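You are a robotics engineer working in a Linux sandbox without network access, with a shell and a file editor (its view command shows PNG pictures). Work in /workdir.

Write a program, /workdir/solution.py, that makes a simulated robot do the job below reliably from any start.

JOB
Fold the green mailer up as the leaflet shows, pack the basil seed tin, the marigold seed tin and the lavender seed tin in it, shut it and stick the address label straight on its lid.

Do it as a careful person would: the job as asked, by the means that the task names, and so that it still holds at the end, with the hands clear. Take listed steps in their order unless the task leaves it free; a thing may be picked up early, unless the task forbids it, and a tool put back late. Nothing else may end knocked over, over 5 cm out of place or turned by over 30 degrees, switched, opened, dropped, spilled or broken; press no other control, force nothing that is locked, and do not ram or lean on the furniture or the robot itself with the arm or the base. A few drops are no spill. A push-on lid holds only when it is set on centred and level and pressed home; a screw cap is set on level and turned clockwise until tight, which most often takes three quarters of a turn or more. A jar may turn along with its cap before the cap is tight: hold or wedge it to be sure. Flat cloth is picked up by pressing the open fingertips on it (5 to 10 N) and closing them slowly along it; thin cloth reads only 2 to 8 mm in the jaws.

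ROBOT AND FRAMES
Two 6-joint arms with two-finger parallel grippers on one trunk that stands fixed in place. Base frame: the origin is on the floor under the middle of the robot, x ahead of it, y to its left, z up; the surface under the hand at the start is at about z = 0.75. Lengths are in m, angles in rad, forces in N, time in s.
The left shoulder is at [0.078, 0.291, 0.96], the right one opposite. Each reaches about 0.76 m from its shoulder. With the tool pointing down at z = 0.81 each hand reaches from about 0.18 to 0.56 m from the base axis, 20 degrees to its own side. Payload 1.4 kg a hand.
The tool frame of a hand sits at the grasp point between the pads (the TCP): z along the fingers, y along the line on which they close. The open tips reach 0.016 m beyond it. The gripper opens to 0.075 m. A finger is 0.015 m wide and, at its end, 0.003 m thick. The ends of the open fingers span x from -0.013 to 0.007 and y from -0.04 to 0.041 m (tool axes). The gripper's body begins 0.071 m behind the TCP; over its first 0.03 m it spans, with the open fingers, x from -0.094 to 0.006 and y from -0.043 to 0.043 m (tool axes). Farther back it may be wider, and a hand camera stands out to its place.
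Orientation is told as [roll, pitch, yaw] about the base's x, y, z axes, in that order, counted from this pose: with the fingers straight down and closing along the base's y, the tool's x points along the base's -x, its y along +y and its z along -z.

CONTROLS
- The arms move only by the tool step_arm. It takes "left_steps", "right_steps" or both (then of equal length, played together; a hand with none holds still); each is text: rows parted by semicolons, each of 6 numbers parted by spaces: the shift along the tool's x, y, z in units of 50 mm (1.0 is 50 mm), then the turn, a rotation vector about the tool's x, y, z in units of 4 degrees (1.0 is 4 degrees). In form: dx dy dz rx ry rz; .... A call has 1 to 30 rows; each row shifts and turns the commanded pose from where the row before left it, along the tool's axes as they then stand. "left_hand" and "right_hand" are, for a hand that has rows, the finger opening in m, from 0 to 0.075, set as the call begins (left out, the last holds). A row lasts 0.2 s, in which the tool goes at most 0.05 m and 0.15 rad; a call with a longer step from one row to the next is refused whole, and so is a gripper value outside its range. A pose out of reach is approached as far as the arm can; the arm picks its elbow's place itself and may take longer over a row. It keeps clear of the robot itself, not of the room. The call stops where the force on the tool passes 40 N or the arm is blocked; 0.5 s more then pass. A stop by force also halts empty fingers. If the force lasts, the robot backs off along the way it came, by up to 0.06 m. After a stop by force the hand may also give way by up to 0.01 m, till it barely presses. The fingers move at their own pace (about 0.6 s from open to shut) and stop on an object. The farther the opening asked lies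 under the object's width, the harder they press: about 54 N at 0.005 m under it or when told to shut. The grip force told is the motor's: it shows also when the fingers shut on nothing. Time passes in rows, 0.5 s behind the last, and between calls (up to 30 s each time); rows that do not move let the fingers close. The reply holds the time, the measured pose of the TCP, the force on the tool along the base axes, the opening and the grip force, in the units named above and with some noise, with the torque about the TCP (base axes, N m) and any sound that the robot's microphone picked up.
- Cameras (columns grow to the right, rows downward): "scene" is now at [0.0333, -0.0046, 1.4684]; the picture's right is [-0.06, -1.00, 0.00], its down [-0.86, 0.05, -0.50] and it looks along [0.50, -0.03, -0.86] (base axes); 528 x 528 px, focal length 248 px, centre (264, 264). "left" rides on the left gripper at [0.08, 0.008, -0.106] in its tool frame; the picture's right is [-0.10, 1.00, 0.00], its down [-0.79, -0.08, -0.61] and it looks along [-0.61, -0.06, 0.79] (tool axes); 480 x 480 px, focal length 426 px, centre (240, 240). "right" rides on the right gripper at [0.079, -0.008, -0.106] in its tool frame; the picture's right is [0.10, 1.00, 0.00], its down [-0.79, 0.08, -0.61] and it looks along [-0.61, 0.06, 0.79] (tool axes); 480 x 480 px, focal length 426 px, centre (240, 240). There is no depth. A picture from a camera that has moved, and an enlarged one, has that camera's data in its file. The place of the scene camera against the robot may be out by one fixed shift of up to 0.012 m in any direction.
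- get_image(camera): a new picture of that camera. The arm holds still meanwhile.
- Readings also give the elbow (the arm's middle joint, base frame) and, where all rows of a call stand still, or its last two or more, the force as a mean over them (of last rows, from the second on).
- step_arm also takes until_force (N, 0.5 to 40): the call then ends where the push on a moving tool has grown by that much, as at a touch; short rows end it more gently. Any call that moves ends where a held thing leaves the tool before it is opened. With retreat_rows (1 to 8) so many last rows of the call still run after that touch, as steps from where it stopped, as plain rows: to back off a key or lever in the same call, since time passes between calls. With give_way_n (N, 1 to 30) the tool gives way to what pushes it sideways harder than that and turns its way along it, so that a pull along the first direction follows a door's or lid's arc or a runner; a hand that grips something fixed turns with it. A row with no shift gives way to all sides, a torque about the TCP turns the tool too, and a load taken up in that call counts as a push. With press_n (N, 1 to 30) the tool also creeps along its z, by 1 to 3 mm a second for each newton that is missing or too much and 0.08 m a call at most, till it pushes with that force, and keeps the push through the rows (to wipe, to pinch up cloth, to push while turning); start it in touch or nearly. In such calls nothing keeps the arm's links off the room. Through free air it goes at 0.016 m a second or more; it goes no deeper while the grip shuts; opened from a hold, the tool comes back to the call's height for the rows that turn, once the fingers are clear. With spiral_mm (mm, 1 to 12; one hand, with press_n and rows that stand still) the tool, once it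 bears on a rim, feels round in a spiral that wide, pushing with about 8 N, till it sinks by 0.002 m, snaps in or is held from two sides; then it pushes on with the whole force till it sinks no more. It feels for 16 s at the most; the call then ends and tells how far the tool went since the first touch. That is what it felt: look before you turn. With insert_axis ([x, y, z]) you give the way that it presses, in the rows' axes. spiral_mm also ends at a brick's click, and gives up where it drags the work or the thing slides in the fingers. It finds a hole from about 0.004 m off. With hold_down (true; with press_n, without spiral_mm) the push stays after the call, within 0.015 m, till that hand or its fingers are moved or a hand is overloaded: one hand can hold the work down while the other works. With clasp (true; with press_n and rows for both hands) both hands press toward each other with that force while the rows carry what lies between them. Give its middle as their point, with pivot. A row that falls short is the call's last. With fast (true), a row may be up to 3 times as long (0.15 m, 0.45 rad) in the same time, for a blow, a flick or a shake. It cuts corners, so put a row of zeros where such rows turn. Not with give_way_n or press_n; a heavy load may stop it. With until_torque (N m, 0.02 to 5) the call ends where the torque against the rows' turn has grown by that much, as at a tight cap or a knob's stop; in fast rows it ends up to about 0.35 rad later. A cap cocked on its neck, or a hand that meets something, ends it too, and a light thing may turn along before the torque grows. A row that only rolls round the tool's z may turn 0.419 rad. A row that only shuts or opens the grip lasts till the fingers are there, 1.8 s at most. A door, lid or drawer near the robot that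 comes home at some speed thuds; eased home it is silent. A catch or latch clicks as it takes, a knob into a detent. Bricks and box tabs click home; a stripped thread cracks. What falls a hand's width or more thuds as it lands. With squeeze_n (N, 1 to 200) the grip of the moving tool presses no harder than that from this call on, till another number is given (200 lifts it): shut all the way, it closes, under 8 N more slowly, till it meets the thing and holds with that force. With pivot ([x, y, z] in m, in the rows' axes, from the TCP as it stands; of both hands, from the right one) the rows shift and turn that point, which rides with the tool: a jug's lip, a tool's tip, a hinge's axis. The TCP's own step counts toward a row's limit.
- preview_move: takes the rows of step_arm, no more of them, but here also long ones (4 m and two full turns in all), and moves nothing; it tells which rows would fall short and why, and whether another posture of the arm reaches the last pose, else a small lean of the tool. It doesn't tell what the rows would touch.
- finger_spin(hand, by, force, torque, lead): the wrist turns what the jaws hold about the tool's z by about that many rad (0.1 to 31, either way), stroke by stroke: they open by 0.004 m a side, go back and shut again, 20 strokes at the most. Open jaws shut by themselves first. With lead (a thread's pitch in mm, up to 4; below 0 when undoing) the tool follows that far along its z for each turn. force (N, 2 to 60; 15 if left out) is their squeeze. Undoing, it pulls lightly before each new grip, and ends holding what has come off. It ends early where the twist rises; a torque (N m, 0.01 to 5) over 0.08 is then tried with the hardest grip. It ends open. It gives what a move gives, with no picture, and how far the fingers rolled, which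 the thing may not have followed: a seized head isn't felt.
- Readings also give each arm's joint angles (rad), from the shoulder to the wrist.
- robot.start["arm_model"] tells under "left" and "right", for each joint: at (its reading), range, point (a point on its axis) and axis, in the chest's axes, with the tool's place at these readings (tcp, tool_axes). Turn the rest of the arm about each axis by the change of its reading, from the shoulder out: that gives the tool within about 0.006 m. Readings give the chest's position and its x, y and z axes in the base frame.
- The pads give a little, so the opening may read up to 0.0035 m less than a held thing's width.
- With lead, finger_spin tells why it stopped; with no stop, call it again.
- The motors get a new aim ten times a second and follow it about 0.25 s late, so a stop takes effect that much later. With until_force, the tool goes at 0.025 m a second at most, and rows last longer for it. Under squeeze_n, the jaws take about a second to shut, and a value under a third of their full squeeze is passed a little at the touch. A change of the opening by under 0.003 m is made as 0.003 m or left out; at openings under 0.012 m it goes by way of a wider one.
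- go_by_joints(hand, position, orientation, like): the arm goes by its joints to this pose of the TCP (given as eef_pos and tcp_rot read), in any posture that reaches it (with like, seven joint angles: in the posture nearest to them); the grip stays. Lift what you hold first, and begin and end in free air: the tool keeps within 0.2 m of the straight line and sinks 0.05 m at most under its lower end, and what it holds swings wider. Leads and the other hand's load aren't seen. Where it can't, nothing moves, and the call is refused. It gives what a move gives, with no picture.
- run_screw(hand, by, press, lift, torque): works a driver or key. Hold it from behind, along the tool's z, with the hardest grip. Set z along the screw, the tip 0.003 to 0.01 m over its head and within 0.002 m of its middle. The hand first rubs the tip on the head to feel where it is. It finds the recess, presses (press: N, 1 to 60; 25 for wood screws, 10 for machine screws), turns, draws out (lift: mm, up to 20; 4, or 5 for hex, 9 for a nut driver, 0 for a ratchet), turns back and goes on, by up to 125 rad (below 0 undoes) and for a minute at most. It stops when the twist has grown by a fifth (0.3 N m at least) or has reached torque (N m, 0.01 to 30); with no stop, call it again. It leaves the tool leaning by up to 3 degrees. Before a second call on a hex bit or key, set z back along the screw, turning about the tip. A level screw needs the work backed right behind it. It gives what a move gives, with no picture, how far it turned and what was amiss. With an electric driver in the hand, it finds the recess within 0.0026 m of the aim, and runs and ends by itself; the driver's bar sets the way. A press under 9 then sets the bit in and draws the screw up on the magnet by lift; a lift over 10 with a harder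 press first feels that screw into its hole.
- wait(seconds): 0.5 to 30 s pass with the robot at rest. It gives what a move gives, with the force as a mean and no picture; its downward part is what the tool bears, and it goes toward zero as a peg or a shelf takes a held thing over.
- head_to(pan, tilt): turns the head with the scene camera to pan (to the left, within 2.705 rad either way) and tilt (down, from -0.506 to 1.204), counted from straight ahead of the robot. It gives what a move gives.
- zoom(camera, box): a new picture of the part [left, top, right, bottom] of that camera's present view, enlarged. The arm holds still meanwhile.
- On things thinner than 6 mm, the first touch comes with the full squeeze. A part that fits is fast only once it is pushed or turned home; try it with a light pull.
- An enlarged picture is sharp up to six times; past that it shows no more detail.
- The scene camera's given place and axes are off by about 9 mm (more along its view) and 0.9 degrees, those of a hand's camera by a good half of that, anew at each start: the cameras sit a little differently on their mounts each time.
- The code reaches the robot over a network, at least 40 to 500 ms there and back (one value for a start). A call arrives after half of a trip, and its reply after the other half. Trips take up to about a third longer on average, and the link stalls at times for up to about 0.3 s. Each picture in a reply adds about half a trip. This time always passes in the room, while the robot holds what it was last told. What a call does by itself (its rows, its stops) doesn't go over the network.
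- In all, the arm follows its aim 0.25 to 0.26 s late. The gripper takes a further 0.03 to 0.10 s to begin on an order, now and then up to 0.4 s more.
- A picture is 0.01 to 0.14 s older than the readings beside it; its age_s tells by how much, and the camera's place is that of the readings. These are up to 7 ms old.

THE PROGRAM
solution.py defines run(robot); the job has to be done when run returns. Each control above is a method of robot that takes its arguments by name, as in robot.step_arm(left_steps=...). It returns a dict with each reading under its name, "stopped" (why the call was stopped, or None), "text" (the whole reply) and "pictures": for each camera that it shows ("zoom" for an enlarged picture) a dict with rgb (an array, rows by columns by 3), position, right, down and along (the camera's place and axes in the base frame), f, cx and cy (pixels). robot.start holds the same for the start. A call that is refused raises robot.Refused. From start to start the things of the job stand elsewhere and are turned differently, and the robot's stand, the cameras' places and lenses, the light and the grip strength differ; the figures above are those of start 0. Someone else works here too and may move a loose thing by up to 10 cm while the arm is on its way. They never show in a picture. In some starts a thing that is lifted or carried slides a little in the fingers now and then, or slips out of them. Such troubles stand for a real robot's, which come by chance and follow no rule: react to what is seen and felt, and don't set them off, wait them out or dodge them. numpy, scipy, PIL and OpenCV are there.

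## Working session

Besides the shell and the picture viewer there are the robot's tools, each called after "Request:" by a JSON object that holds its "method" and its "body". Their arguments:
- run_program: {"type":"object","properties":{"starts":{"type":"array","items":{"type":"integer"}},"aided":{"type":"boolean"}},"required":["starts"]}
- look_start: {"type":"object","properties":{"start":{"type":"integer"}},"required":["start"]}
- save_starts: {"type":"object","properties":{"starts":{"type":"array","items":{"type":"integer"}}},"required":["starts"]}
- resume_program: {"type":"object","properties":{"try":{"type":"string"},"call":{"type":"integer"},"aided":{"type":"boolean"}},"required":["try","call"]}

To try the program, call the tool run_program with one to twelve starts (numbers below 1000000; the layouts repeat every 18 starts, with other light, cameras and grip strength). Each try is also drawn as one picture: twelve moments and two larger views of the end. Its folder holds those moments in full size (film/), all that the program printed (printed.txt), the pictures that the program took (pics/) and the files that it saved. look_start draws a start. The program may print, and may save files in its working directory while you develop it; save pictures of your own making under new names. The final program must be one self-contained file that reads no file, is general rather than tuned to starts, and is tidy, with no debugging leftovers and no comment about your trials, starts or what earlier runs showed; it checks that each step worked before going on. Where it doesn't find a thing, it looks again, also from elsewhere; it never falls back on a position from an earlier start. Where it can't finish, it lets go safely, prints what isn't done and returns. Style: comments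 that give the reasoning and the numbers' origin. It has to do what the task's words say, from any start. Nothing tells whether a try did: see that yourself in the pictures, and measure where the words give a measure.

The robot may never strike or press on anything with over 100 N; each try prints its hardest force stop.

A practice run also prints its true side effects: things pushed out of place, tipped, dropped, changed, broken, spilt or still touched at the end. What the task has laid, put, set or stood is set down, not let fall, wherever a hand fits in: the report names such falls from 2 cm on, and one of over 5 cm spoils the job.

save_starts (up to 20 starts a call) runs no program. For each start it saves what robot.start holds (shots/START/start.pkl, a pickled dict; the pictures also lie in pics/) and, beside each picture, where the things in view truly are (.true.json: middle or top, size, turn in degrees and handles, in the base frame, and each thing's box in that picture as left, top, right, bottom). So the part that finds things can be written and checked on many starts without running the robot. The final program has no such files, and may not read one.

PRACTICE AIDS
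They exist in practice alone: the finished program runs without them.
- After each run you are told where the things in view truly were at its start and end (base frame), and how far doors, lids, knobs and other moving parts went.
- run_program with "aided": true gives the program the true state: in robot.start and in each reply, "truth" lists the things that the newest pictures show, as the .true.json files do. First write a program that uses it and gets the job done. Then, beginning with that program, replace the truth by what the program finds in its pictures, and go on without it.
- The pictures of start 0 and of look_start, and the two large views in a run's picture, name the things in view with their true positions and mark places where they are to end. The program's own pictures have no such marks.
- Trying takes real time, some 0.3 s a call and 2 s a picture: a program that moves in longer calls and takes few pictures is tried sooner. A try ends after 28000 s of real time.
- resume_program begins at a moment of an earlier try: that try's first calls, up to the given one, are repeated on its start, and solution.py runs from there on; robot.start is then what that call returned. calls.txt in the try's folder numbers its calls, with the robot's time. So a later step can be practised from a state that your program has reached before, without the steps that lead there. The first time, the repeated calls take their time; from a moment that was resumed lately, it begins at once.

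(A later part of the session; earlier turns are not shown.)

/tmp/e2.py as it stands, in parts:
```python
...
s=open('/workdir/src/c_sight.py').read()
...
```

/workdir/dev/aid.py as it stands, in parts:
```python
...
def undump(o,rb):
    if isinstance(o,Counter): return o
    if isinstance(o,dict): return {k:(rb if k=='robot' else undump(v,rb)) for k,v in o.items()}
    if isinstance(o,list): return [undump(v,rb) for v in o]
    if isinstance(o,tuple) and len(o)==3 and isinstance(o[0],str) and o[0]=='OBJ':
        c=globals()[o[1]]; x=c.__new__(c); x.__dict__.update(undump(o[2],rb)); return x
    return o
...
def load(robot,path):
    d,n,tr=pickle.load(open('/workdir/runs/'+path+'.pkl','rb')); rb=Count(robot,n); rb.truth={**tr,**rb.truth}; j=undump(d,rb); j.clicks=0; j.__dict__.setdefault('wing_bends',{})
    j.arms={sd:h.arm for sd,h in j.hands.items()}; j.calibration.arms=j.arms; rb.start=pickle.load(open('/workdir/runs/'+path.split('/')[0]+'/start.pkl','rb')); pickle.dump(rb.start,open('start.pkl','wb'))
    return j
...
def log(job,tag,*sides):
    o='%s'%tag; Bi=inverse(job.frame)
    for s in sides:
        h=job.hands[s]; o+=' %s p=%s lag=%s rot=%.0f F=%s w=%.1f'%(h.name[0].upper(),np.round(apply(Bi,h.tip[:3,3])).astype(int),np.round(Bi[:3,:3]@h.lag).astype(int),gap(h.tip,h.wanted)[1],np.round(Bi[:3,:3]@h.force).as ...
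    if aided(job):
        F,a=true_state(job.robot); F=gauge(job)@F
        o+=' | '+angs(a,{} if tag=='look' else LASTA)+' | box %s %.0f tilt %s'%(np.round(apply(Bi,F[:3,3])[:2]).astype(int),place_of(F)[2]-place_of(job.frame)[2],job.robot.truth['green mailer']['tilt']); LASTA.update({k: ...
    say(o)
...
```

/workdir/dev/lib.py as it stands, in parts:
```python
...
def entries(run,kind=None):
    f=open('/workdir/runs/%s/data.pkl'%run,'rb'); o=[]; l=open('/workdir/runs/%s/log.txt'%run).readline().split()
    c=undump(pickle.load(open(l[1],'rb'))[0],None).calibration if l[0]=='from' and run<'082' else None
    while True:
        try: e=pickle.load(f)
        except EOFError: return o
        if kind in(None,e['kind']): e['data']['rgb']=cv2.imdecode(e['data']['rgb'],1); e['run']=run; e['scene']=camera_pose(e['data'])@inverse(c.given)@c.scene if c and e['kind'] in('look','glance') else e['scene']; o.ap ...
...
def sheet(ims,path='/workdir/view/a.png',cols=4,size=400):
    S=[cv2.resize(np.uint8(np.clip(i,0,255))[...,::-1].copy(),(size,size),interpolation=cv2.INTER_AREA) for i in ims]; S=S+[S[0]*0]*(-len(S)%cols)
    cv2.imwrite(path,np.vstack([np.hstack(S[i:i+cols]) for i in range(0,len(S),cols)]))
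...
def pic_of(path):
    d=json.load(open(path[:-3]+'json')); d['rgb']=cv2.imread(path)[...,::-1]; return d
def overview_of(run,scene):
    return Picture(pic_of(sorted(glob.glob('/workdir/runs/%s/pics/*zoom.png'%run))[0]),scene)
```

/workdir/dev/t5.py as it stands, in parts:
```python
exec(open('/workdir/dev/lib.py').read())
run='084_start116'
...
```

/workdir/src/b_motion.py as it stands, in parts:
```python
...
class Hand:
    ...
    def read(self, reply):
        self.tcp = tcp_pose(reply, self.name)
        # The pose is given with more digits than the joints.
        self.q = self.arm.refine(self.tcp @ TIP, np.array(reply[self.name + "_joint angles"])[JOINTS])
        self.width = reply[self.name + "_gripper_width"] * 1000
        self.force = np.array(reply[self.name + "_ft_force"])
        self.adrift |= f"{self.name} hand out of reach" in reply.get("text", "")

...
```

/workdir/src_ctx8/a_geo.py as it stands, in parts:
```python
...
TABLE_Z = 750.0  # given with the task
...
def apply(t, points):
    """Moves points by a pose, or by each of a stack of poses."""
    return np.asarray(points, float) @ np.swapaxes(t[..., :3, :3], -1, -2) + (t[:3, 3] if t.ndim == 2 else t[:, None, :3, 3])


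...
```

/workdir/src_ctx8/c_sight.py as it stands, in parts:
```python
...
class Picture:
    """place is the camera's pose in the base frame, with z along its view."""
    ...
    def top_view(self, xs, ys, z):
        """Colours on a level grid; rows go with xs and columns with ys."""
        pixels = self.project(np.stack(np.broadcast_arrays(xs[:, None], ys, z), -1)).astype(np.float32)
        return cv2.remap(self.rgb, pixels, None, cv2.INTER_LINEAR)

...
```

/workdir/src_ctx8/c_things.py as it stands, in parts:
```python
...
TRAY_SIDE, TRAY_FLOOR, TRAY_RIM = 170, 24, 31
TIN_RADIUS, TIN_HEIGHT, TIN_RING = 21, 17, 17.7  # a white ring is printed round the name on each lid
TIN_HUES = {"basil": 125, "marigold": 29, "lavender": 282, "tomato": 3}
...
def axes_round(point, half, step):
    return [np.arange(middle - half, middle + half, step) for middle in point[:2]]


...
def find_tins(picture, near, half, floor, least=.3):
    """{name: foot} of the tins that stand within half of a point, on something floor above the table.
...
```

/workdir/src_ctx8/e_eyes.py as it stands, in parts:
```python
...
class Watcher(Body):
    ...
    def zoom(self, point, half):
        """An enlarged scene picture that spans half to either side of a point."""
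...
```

```bash
cd /workdir; sed -n '/^def find_tray/,$p' src/c_things.py; python3 - <<'E'
import glob,json,os
for run in('086_start159','086_start160'):
    print(run); os.system("grep -n 'SAVED' runs/%s/log.txt | tr '\n' ' ' | sed 's/SAVED//g' | cut -c1-1200"%run); print()
E
ls runs/086_start160/pics | wc -l; ls runs/086_start160/pics | sed -n '1,3p;100,104p'
```

```text
def find_tray(picture):
    """The pose of the one square of its size that is coloured like wood, or None."""
    xs, ys = np.arange(150, 800, 2.0), np.arange(-650, 650, 2.0)
    red, green, blue = np.moveaxis(picture.top_view(xs, ys, TABLE_Z + TRAY_RIM), -1, 0)
    wood = tidy((red - blue > .33 * red + 8) & (green < red), 3, 1)
    options = [(np.abs(sides - TRAY_SIDE).max(), *middle, *ahead) for middle, sides, ahead, _ in rectangles(wood, xs, ys)]
    if not options or min(options)[0] > 35:
        return None
    _, x, y, *ahead = min(options)
    return pose(np.c_[ahead, cross(Z, ahead), Z], (x, y, TABLE_Z))


def find_tins(picture, near, half, floor, least=.3):
    """{name: foot} of the tins that stand within half of a point, on something floor above the table.
    A lid's ring matches by 0.4 to 0.9 unless the lid glares, other things by less than 0.2."""
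    step, top = .5, TABLE_Z + floor + TIN_HEIGHT
    xs, ys = axes_round(near, half + TIN_RADIUS, step)
    view = picture.top_view(xs, ys, top)
    pale = np.log(view.min(-1) + 20)
    lines = np.clip(cv2.GaussianBlur(pale, (0, 0), .5 / step) - cv2.GaussianBlur(pale, (0, 0), 1.6 / step), -.04, .04) / .04
    radius = np.hypot(*np.mgrid[-50:51, -50:51]) * step
    ring, beside = np.abs(radius - TIN_RING) < .6, np.abs(np.abs(radius - TIN_RING) - 1.8) < .6
    match = cv2.filter2D(lines, -1, ring / ring.sum() / 2 - beside / beside.sum() / 2)
    found = {}
    for _ in range(4):
        row, column = np.unravel_index(match.argmax(), match.shape)
        if match[row, column] < least:
            break
        away = np.hypot(xs[:, None] - xs[row], ys - ys[column])
        lid = view[away < TIN_RADIUS - 1]
        colour = lid[np.argsort((lid.min(1) + 20) / (lid.max(1) + 20))[:len(lid) // 4]].mean(0)  # the part with the least print and glare
        hue = cv2.cvtColor(colour[None, None] / 255, cv2.COLOR_RGB2HSV)[0, 0, 0]
        name = min(TIN_HUES, key=lambda name: abs((TIN_HUES[name] - hue + 180) % 360 - 180))
        found.setdefault(name, np.array([xs[row], ys[column], TABLE_Z + floor]))
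        if globals().get('VERBOSE'): print('      ring %.2f hue %.0f' % (match[row, column], hue), name)  #D
        match[away < 1.7 * TIN_RADIUS] = 0
    return found


def find_label(picture, near, half, z):
    """The pose of the label if it lies level at about this height, with x along it and away from the robot, or None."""
    step = max(.5, half / 300)
    xs, ys = axes_round(near, half, step)
    pale = picture.top_view(xs, ys, z).min(-1)
    options = []
    for share in (.5, .7):
        white = pale > share * np.percentile(pale, 99.7) + (1 - share) * np.median(pale)
        for middle, sides, ahead, filled in rectangles(tidy(white, 3 / step, 2 / step), xs, ys):
            ratios = sides / (2 * LABEL_HALF[:2])
            if np.abs(ratios - 1).max() < .15 and filled > .8 and middle[0] < REACH_X:
                options.append((share + np.ptp(ratios) - filled, *middle, *ahead))
    if not options:
        return None
    _, x, y, *ahead = min(options)
    return pose(np.c_[ahead, cross(Z, ahead), Z], (x, y, z))


# ---------------------------------------------------------------- calibration

class Calibration:
    """Fits the errors of the arms' readings and of the three cameras' places to views of the flat blank."""
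    SCENE = np.array([10, 10, 14, 16, 16, 16])  # spread of the scene camera's place (mm, mrad), after the task's figures

    def __init__(self, arms, scene):
        self.arms, self.given, self.scene = arms, scene, scene
        self.views, self.places, self.errors = [], np.zeros((0, 3)), np.zeros(54)

    def new_place(self, frame, *fit):
        """The scene camera has found the blank at a new place."""
        self.places = np.vstack([self.places, place_of(frame)])
        self.add(0, None, *fit)

    def forget(self, first, last):
        del self.views[first:last]
        self.solve()

    @property
    def frame(self):
        return box_frame(*self.places[-1])

    def add(self, side, q, camera, covariance):
        """side is 0 for the scene camera. An arm strays from its model by about 1 mm and 3 mrad."""
        stray = np.diag([1, 1, 1, 9, 9, 9]) * (1 if side else .05)
        self.views.append((side, q, camera, np.linalg.cholesky(np.linalg.inv(covariance + stray)).T, len(self.places) - 1))
        self.solve()

    def use(self, x):
        self.errors, self.places = x[:54], x[54:].reshape(-1, 3)
        self.scene = self.given @ nudge(x[:6] * self.SCENE)
        for arm, errors in zip(self.arms.values(), x[6:54].reshape(2, -1)):
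            arm.set_errors(errors)

    def solve(self):
        def misfit(x):
            self.use(x)
            rows = [self.errors, (x - start)[54:] / 100]
            for side, q, camera, weight, number in self.views:
                place = self.arms[side].camera(q) if side else self.scene
                row = weight @ nudge_of(inverse(box_frame(*self.places[number])) @ place @ inverse(camera))
                rows.append(row / (1 + row @ row / 40) ** .25)  # a view that fits badly counts less
            return np.concatenate(rows)

        start = np.r_[self.errors, self.places.ravel()]
        self.use(least_squares(misfit, start, max_nfev=4).x)


def survey_views(arm, frame, obstacles, count):
    """Joint angles for views of the blank's outline, as unlike as can be; the first sees the most of it."""
    random, options = np.random.default_rng(1), []
    outline = apply(frame, EDGE_POINT[EDGE_CUT])
    for _ in range(4000):
        back = lean(*random.uniform(-48, 48, 2))
        tip = hand_pose(apply(frame, random.uniform((-170, -110, 60), (170, 200, 230))), back, random.normal(size=3))
        q, room = arm.closed_form(tip)
        seen = apply(inverse(tip @ inverse(TIP) @ arm.lens), outline)
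        across, down = seen[:, :2].T / seen[:, 2].clip(1)
        # The fingers fill the lower part of the picture.
        points = ((np.abs(across) < .5) & (down > -.5) & (down < -.05 + .5 * np.abs(across))).sum()
        if room > .25 and points > 60 and obstacles.clearance(arm, q, 75) > 40:
            options.append((points, *q))
    if len(options) < count:
        raise Trouble(f"the {arm.name} hand has no view of the mailer")
    options = np.array(sorted(options, reverse=True))[:, 1:]
    chosen = [0]
    while len(chosen) < count:
        chosen.append(cdist(options * (2, 2, 2, 1.5, 1.5, .6), options[chosen] * (2, 2, 2, 1.5, 1.5, .6)).min(1).argmax())
    tour, rest = chosen[:1], chosen[1:]
    while rest:
        tour.append(rest.pop(np.abs(options[rest] - options[tour[-1]]).max(1).argmin()))
    return options[tour]
34: cal call 116 t=232 39: s1 call 118 t=232 52: s2 call 143 t=306 74: s3 call 227 t=470 83: s4 call 246 t=510 104: s5 call 323 t=663 113: s6 call 341 t=699 122: s7 call 373 t=771 131: s8 call 403 t=839 140: s9 call 418 t=873 149: s10 call 451 t=946 158: s11 call 484 t=1020 167: s12 call 499 t=1058 182: s13 call 546 t=1159 211: s14 call 660 t=1349 220: s15 call 674 t=1380 235: s16 call 724 t=1485 257: s17 call 810 t=1630 274: s18 call 874 t=1733 284: s19 call 893 t=1767 298: s20 call 938 t=1860 307: s21 call 954 t=1894 320: s22 call 998 t=1983 333: s23 call 1031 t=2052 346: s24 call 1041 t=2067 366: s25 call 1066 t=2111 386: s26 call 1089 t=2151 405: s27 call 1113 t=2194 415: s28 call 1129 t=2226 446: s29 call 1171 t=2306 478: s30 call 1217 t=2375 
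34: cal call 117 t=221 39: s1 call 119 t=221 60: s2 call 202 t=382 69: s3 call 220 t=414 90: s4 call 298 t=560 99: s5 call 317 t=596 108: s6 call 348 t=665 117: s7 call 366 t=698 126: s8 call 399 t=766 135: s9 call 413 t=797 144: s10 call 444 t=864 153: s11 call 460 t=897 162: s12 call 493 t=965 177: s13 call 542 t=1063 206: s14 call 660 t=1244 215: s15 call 674 t=1272 230: s16 call 725 t=1372 242: s17 call 761 t=1439 264: s18 call 846 t=1570 279: s19 call 910 t=1666 289: s20 call 924 t=1692 303: s21 call 970 t=1779 316: s22 call 1011 t=1861 329: s23 call 1054 t=1940 338: s24 call 1069 t=1971 351: s25 call 1114 t=2054 363: s26 call 1150 t=2122 382: s27 call 1172 t=2158 401: s28 call 1193 t=2195 408: s29 call 1207 t=2220 427: s30 call 1234 t=2264 438: s31 call 1251 t=2295 471: s32 call 1292 t=2368 503: s33 call 1344 t=2439 525: s34 call 1376 t=2501 554: s35 call 1417 t=2576 583: s36 call 1458 t=2652 612: s37 call 1497 t=2724 
086_start159

086_start160

440
000_left.json
000_left.png
000_right.json
1122_zoom.png
112_left.json
112_left.png
1134_zoom.json
1134_zoom.png
```

```bash
cd /workdir; ls runs/086_start160/pics | grep png | sort -n | awk -F_ '$1>=1190 && $1<=1212' | tr '\n' ' '; ls runs/086_start159/pics | grep png | sort -n | awk -F_ '$1>=1028 && $1<=1048' | tr '\n' ' '; cat > dev/t3.py <<'E'
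exec(open('/workdir/dev/lib.py').read())
VERBOSE=1
ims=[]
for run,s,lo,hi in(('086_start160','s28',1194,1212),('086_start159','s23',1032,1045)):
    j=undump(pickle.load(open('/workdir/runs/%s/%s.pkl'%(run,s),'rb'))[0],None)
    for p in sorted(glob.glob('/workdir/runs/%s/pics/*zoom.png'%run),key=lambda p:int(p.split('/')[-1].split('_')[0])):
        n=int(p.split('/')[-1].split('_')[0])
        if lo<=n<=hi:
            P=Picture(pic_of(p),j.calibration.scene); print(run,n,j.tray[:3,3],find_tins(P,j.tray[:3,3],90,TRAY_FLOOR,.15)); im=P.rgb.copy(); cv2.putText(im,str(n),(5,20),0,.7,(255,255,0),2); ims.append(im)
sheet(ims,cols=4)
E
OMP_NUM_THREADS=1 python3 dev/t3.py
```

```text
1196_zoom.png 1208_zoom.png 1034_zoom.png 086_start160 1196 [517.5 203.1 750. ] {}
086_start160 1208 [517.5 203.1 750. ] {}
086_start159 1034 [401.1 192.6 750. ] {}
```

```bash
cd /workdir; sed -n '1190,1212p' runs/086_start160/calls.txt | cut -c1-110; ls runs/086_start160/pics | grep png | sort -n | tail -70 | tr '\n' ' '; echo; sed -n '1028,1046p' runs/086_start159/calls.txt | cut -c1-110
```

```text
1190 2188.7 s step_arm
1191 2195.2 s step_arm
1192 2195.3 s zoom
1193 2195.5 s zoom
1194 2197.0 s zoom
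1195 2197.2 s zoom
1196 2197.5 s zoom
1197 2201.1 s step_arm
1198 2201.1 s get_image
1199 2204.4 s step_arm
1200 2208.4 s step_arm
1201 2208.5 s get_image
1202 2212.2 s step_arm
1203 2216.1 s step_arm
1204 2216.2 s get_image
1205 2219.9 s step_arm
1206 2220.1 s zoom
1207 2220.3 s zoom
1208 2221.7 s zoom
1209 2221.9 s zoom
1210 2222.2 s zoom
1211 2225.6 s step_arm
1212 2225.7 s get_image
1252_zoom.png 1253_left.png 1260_zoom.png 1261_zoom.png 1262_zoom.png 1263_zoom.png 1264_zoom.png 1266_left.png 1270_left.png 1273_right.png 1275_zoom.png 1276_zoom.png 1277_zoom.png 1278_zoom.png 1279_zoom.png 1281_left.png 1284_left.png 1285_left.png 1293_zoom.png 1294_left.png 1302_zoom.png 1303_zoom.png 1305_zoom.png 1319_zoom.png 1320_zoom.png 1322_zoom.png 1341_zoom.png 1348_zoom.png 1361_zoom.png 1362_zoom.png 1363_zoom.png 1365_right.png 1366_right.png 1374_right.png 1376_zoom.png 1377_right.png 1378_zoom.png 1379_zoom.png 1384_right.png 1385_zoom.png 1396_right.png 1397_zoom.png 1407_right.png 1408_zoom.png 1413_zoom.png 1414_zoom.png 1417_zoom.png 1434_zoom.png 1446_zoom.png 1447_zoom.png 1449_zoom.png 1468_zoom.png 1473_zoom.png 1487_zoom.png 1488_zoom.png 1491_zoom.png 1510_zoom.png 1515_zoom.png 1529_zoom.png 1530_zoom.png 1532_zoom.png 1549_zoom.png 1554_zoom.png 1568_zoom.png 1569_zoom.png 1572_zoom.png 1598_right.png 1599_zoom.png 1600_zoom.png 1601_zoom.png 
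1028 2047.5 s step_arm
1029 2052.3 s step_arm
1030 2052.5 s zoom
1031 2052.8 s zoom
1032 2054.8 s zoom
1033 2058.5 s step_arm
1034 2058.6 s get_image
1035 2059.0 s get_image
1036 2060.6 s step_arm
1037 2062.7 s step_arm
1038 2064.4 s step_arm
1039 2067.3 s step_arm
1040 2067.5 s zoom
1041 2068.0 s zoom
1042 2069.6 s zoom
1043 2073.3 s step_arm
1044 2073.4 s get_image
1045 2073.7 s get_image
1046 2075.3 s step_arm
```

```bash
cd /workdir; ls runs/086_start160/pics | grep png | sort -n | awk -F_ '$1>=1190 && $1<=1250' | tr '\n' ' '; echo; grep -c 'zoom\|get_image' runs/086_start160/calls.txt; grep 'zoom\|get_image' runs/086_start160/calls.txt | awk '{print NR, $1}' | awk '$2>=1190 && $2<=1212' | tr '\n' ';'; ls runs/086_start160/pics | grep png | sort -n | tail -3;  tail -n 3 runs/086_start160/calls.txt; cat runs/086_start160/pics/1196_zoom.json | cut -c1-600
```

```text
1196_zoom.png 1208_zoom.png 1217_zoom.png 1218_zoom.png 1219_zoom.png 1221_left.png 1222_left.png 1230_zoom.png 1231_left.png 1239_zoom.png 1240_zoom.png 1241_zoom.png 1243_left.png 1244_left.png 
217
150 1192;151 1193;152 1194;153 1195;154 1196;155 1198;156 1201;157 1204;158 1206;159 1207;160 1208;161 1209;162 1210;163 1212;1599_zoom.png
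1600_zoom.png
1601_zoom.png
1526 2779.8 s zoom
1527 2779.9 s zoom
1528 2780.1 s zoom
{"position": [0.0324, -0.0063, 1.4679], "right": [-0.0803, -0.9968, 0.0], "down": [-0.8641, 0.0696, -0.4984], "along": [0.4968, -0.04, -0.8669], "f": 1143.9, "cx": 214.5, "cy": 346.5, "age_s": 0.039}
```

```bash
cd /workdir; cat >> dev/lib.py <<'E'
def pics_of(run,lo=0,hi=1e9):
    calls=[int(l.split()[0]) for l in open('/workdir/runs/%s/calls.txt'%run) if 'zoom' in l or 'get_image' in l]
    files=sorted(glob.glob('/workdir/runs/%s/pics/*.png'%run),key=lambda p:int(p.split('/')[-1].split('_')[0]))[3:]
    return [(n,p) for n,p in zip(calls,files) if lo<=n<=hi]
def saved(run,s): return undump(pickle.load(open('/workdir/runs/%s/%s.pkl'%(run,s),'rb'))[0],None)
E
cat > dev/t3.py <<'E'
exec(open('/workdir/dev/lib.py').read())
VERBOSE=1
ims=[]
for run,s,lo,hi in(('086_start160','s28',1194,1210),('086_start159','s23',1032,1044)):
    j=saved(run,s)
    for n,p in pics_of(run,lo,hi):
        P=Picture(pic_of(p),j.calibration.scene)
        if n in(1206,1207,1040,1041,1035): continue
        print(run,n,p[-9:],j.tray[:3,3],find_tins(P,j.tray[:3,3],90,TRAY_FLOOR,.15) if 'zoom' in p else ''); im=P.rgb.copy(); cv2.putText(im,str(n),(5,20),0,.7,(255,255,0),2); ims.append(im)
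sheet(ims,cols=5,size=320)
E
OMP_NUM_THREADS=1 python3 dev/t3.py
```

```text
      ring 0.64 hue 10 tomato
      ring 0.52 hue 327 tomato
      ring 0.19 hue 28 marigold
      ring 0.19 hue 25 marigold
086_start160 1194 _zoom.png [517.5 203.1 750. ] {'tomato': array([555.5, 164.1, 774. ]), 'marigold': array([449. , 267.6, 774. ])}
      ring 0.63 hue 10 tomato
      ring 0.30 hue 328 tomato
      ring 0.19 hue 25 marigold
      ring 0.18 hue 28 marigold
086_start160 1195 _zoom.png [517.5 203.1 750. ] {'tomato': array([555.5, 164.1, 774. ]), 'marigold': array([406.5, 204.1, 774. ])}
086_start160 1196 _zoom.png [517.5 203.1 750. ] {}
086_start160 1198 _left.png [517.5 203.1 750. ] 
086_start160 1201 _left.png [517.5 203.1 750. ] 
086_start160 1204 right.png [517.5 203.1 750. ] 
      ring 0.63 hue 10 tomato
      ring 0.52 hue 328 tomato
      ring 0.20 hue 25 marigold
      ring 0.19 hue 28 marigold
086_start160 1208 _zoom.png [517.5 203.1 750. ] {'tomato': array([555.5, 164.1, 774. ]), 'marigold': array([406.5, 198.6, 774. ])}
      ring 0.63 hue 10 tomato
      ring 0.30 hue 331 tomato
      ring 0.20 hue 25 marigold
      ring 0.18 hue 28 marigold
086_start160 1209 _zoom.png [517.5 203.1 750. ] {'tomato': array([555.5, 164.1, 774. ]), 'marigold': array([406.5, 199.6, 774. ])}
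086_start160 1210 _zoom.png [517.5 203.1 750. ] {}
      ring 0.72 hue 5 tomato
      ring 0.70 hue 119 basil
      ring 0.68 hue 26 marigold
      ring 0.66 hue 286 lavender
086_start159 1032 _zoom.png [401.1 192.6 750. ] {'tomato': array([442.6, 156.1, 774. ]), 'basil': array([364.1, 229.1, 774. ]), 'marigold': array([366.6, 153.6, 774. ]), 'lavender': array([440.6, 232.1, 774. ])}
086_start159 1034 _left.png [401.1 192.6 750. ] 
      ring 0.72 hue 5 tomato
      ring 0.70 hue 118 basil
      ring 0.68 hue 26 marigold
      ring 0.67 hue 286 lavender
086_start159 1042 _zoom.png [401.1 192.6 750. ] {'tomato': array([442.6, 156.1, 774. ]), 'basil': array([381.1, 204.1, 774. ]), 'marigold': array([366.6, 153.6, 774. ]), 'lavender': array([440.6, 232.1, 774. ])}
086_start159 1044 _left.png [401.1 192.6 750. ] 
```

View /workdir/view/a.png

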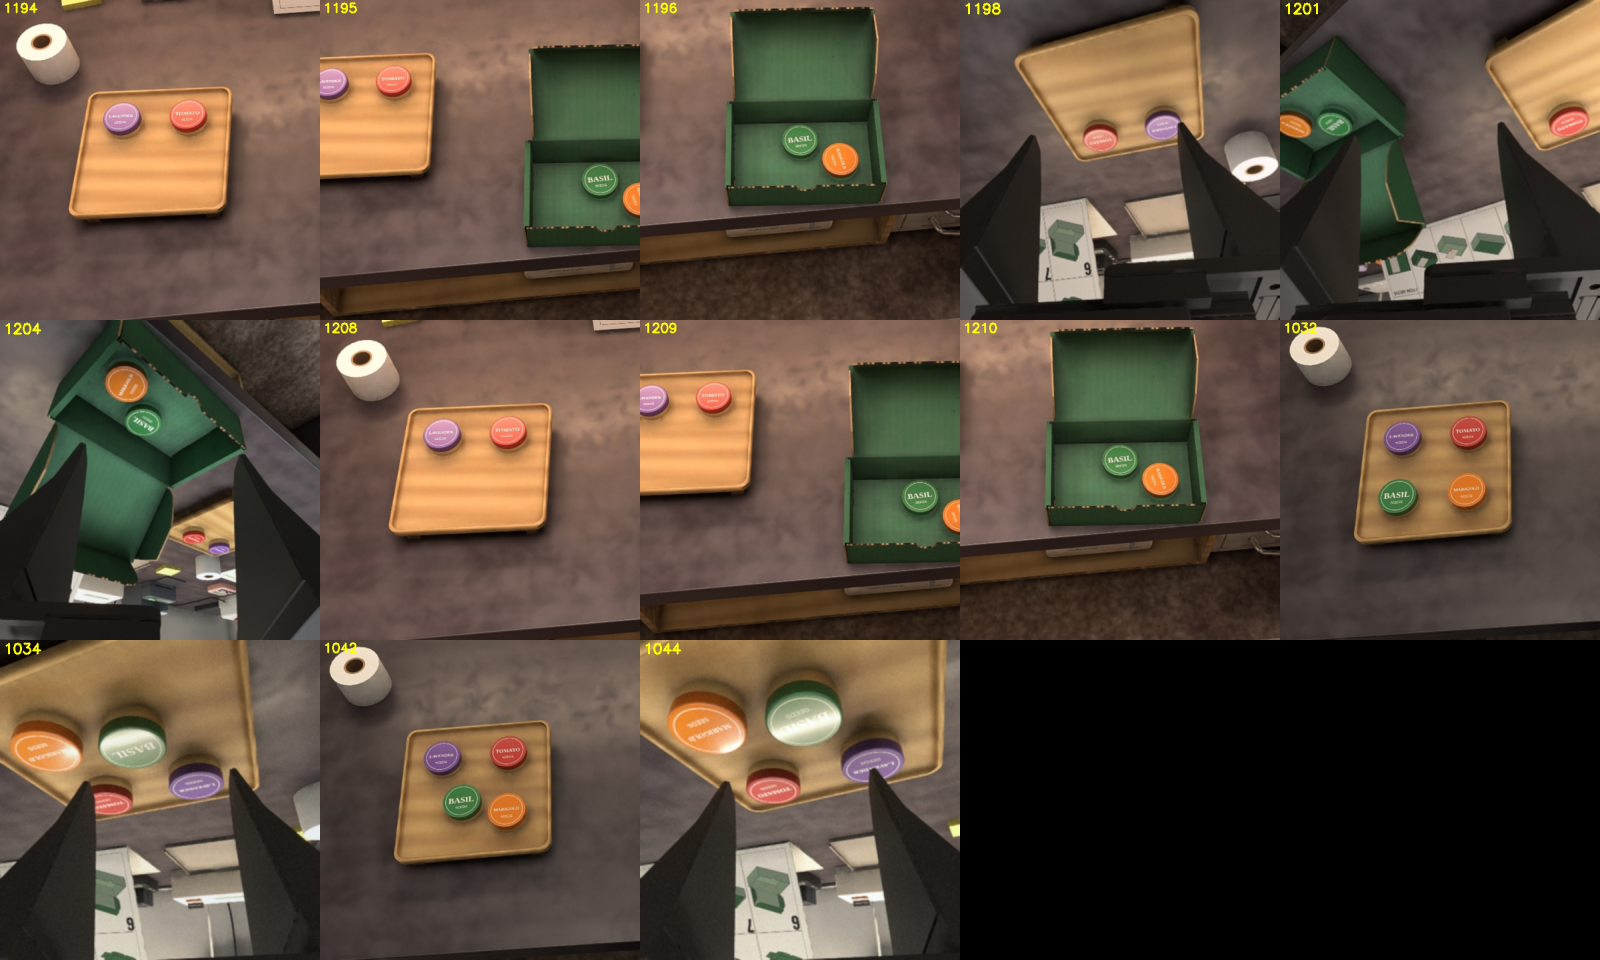

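```bash
cd /workdir; cat > dev/t4.py <<'E'
exec(open('/workdir/dev/lib.py').read())
import os
def hue(c): return cv2.cvtColor(np.float32(c)[None,None]/255,cv2.COLOR_RGB2HSV)[0,0,0]
def feats(P,foot):
    xs,ys=axes_round(foot,25,.5); view=P.top_view(xs,ys,foot[2]+TIN_HEIGHT); away=np.hypot(xs[:,None]-foot[0],ys-foot[1]); o=[]
    for r in(20,16):
        lid=view[away<r]; o.append(hue(lid[np.argsort((lid.min(1)+20)/(lid.max(1)+20))[:len(lid)//4]].mean(0)))
    o.append(hue(np.median(view[away<16],axis=0)))
    return o
for d in sorted(glob.glob('/workdir/runs/08[2456]_*')):
    run=d.split('/')[-1]; L=open(d+'/log.txt').read()
    m=re.search(r'===== pack the basil tin\nSAVED (s\d+) call (\d+)',L)
    if not m: continue
    j=saved(run,m[1]); n=int(m[2]); out=''
    for k,p in pics_of(run,n+1,n+3):
        if 'zoom' not in p: continue
        P=Picture(pic_of(p),j.calibration.scene); tr=pickle.load(open(d+'/%s.pkl'%m[1],'rb'))[2]
        for name in TIN_HUES:
            t=apply(j.G,np.array(tr[name+' seed tin']['centre'])*1000); t[2]=TABLE_Z+TRAY_FLOOR
            f=list(find_tins(P,t,6,TRAY_FLOOR,.1).values())
            out+=' %s %s'%(name[:3],np.int32(feats(P,f[0])) if f else None)
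        break
    print(run,out)
    out=''
    for e in entries(run,'tinhand'):
        if e['tag']!='over': continue
        P=Picture(e['data'],e['cam']); t=apply(e['G'],np.array(e['truth'][e['name']+' seed tin']['centre'])*1000); t[2]=TABLE_Z+TRAY_FLOOR
        f=list(find_tins(P,t,10,TRAY_FLOOR,.1).values()); out+=' %s %s'%(e['name'][:3],np.int32(feats(P,f[0])) if f else None)
    print('      hand',out)
E
OMP_NUM_THREADS=1 python3 dev/t4.py
```

```text
082_start27  bas None mar None lav None tom None
      hand  bas [113 115 110] mar [25 25 25] lav [322 318 341]
082_start36  bas [121 121 120] mar [26 26 27] lav [285 285 287] tom [4 3 4]
      hand  bas [52 51 59] bas [50 50 45] bas [53 50 49] bas [50 49 45]
084_start109  bas [111 112 112] mar [25 25 25] lav [301 299 304] tom [6 6 8]
      hand  bas [70 66 58] mar [29 33 54] lav [328 334 358]
084_start111  bas [114 115 113] mar [26 26 25] lav [309 297 306] tom [8 6 7]
      hand  bas [50 49 44] mar [24 26 37] lav [326 328 345]
084_start121  bas [119 119 118] mar [28 28 28] lav [286 286 288] tom [5 5 5]
      hand  bas [76 74 63] mar [26 25 29] lav [328 329 351]
085_start130  bas [124 125 123] mar [25 25 25] lav [279 279 281] tom [4 4 4]
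      hand  bas [87 85 64] mar [24 24 24] lav [317 317 316]
085_start134  bas [105 106 103] mar [27 27 27] lav [318 312 320] tom [12 12 15]
      hand  bas [51 48 44] mar [24 26 35] lav [341 343   2]
085_start140  bas [117 117 116] mar [27 27 27] lav [288 288 290] tom [4 4 4]
      hand  bas [92 96 67] mar [22 22 25] lav [342 344   0]
086_start154  bas [120 120 119] mar [27 27 27] lav [285 285 286] tom [4 4 4]
      hand  bas [82 81 58] mar [24 25 40] lav [320 323 348]
086_start156  bas [123 124 122] mar [28 28 28] lav [282 282 288] tom [ 8  8 10]
      hand  bas [45 43 42] mar [23 23 30] lav [341 342 358]
086_start159  bas [118 119 119] mar [25 25 25] lav [285 284 288] tom [4 4 4]
      hand  bas [81 84 66] bas [78 77 62] mar [24 23 25] lav [309 309 336]
086_start160  bas [104 106 102] mar [28 28 28] lav [328 323 330] tom [ 9  9 12]
      hand  bas [53 50 47] mar [23 23 26] lav [327 328 350]
```

```bash
cd /workdir; python3 - <<'E'
s=open('dev/t4.py').read()
a=s.index('    for r in(20,16):'); b=s.index('    return o')
s=s[:a]+'''    lid=view[away<19]; lid=lid[np.argsort(lid.min(1))]; n=len(lid)
    c,w=lid[:n//4].mean(0),lid[-n//10:].mean(0)
    o.append(hue(c/w*200))
    lid=view[away<19]; lid=lid[np.argsort(lid.sum(1))]; c,w=lid[:n//4].mean(0),lid[-n//10:].mean(0)
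    o.append(hue(c/w*200)); o.append(100*(1-(c/w).min()/(c/w).max())); o.append(w.max())
'''+s[b:]
open('dev/t4.py','w').write(s.replace("08[2456]","08[456]"))
E
OMP_NUM_THREADS=1 python3 dev/t4.py
```

```text
084_start109  bas [126 127  39 182] mar [ 35  35  64 225] lav [276 277  25 181] tom [  3   3  43 218]
      hand  bas [ 69  69  21 254] mar [ 31  31  35 254] lav [333 333  16 254]
084_start111  bas [119 119  31 200] mar [ 35  34  55 242] lav [278 279  14 215] tom [  6   6  31 242]
      hand  bas [ 56  56  18 232] mar [ 25  25  40 254] lav [324 324  19 237]
084_start121  bas [124 124  38 211] mar [ 35  35  61 246] lav [282 282  26 205] tom [  5   5  54 237]
      hand  bas [ 74  74  23 254] mar [ 24  24  59 254] lav [334 335  18 254]
085_start130  bas [134 133  37 171] mar [ 34  34  58 208] lav [273 274  28 165] tom [  2   2  49 200]
      hand  bas [ 87  87  20 254] mar [ 24  24  60 253] lav [320 321  15 254]
085_start134  bas [113 114  34 208] mar [ 30  30  53 243] lav [296 296  19 232] tom [  6   6  33 249]
      hand  bas [ 53  54  22 234] mar [ 25  25  38 236] lav [339 339  21 245]
085_start140  bas [123 124  38 196] mar [ 37  37  65 236] lav [280 281  30 189] tom [  4   4  56 228]
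      hand  bas [123 123  32 187] mar [ 21  21  53 254] lav [331 331  20 250]
086_start154  bas [127 127  39 207] mar [ 34  34  61 243] lav [278 278  30 201] tom [  3   3  48 237]
      hand  bas [ 88  88  18 254] mar [ 25  25  44 254] lav [318 318  15 247]
086_start156  bas [124 124  36 214] mar [ 34  34  56 245] lav [276 276  20 223] tom [  7   7  40 243]
      hand  bas [ 53  53  21 252] mar [ 22  22  48 246] lav [331 331  20 253]
086_start159  bas [128 129  38 184] mar [ 34  34  63 222] lav [278 278  28 172] tom [  3   3  51 208]
      hand  bas [ 88  88  15 240] bas [ 78  79  16 252] mar [ 21  21  51 239] lav [307 307  14 234]
086_start160  bas [113 114  32 209] mar [ 31  31  54 243] lav [309 307  17 234] tom [  6   6  41 243]
      hand  bas [ 73  74  14 251] mar [ 20  20  43 254] lav [294 294  16 234]
```

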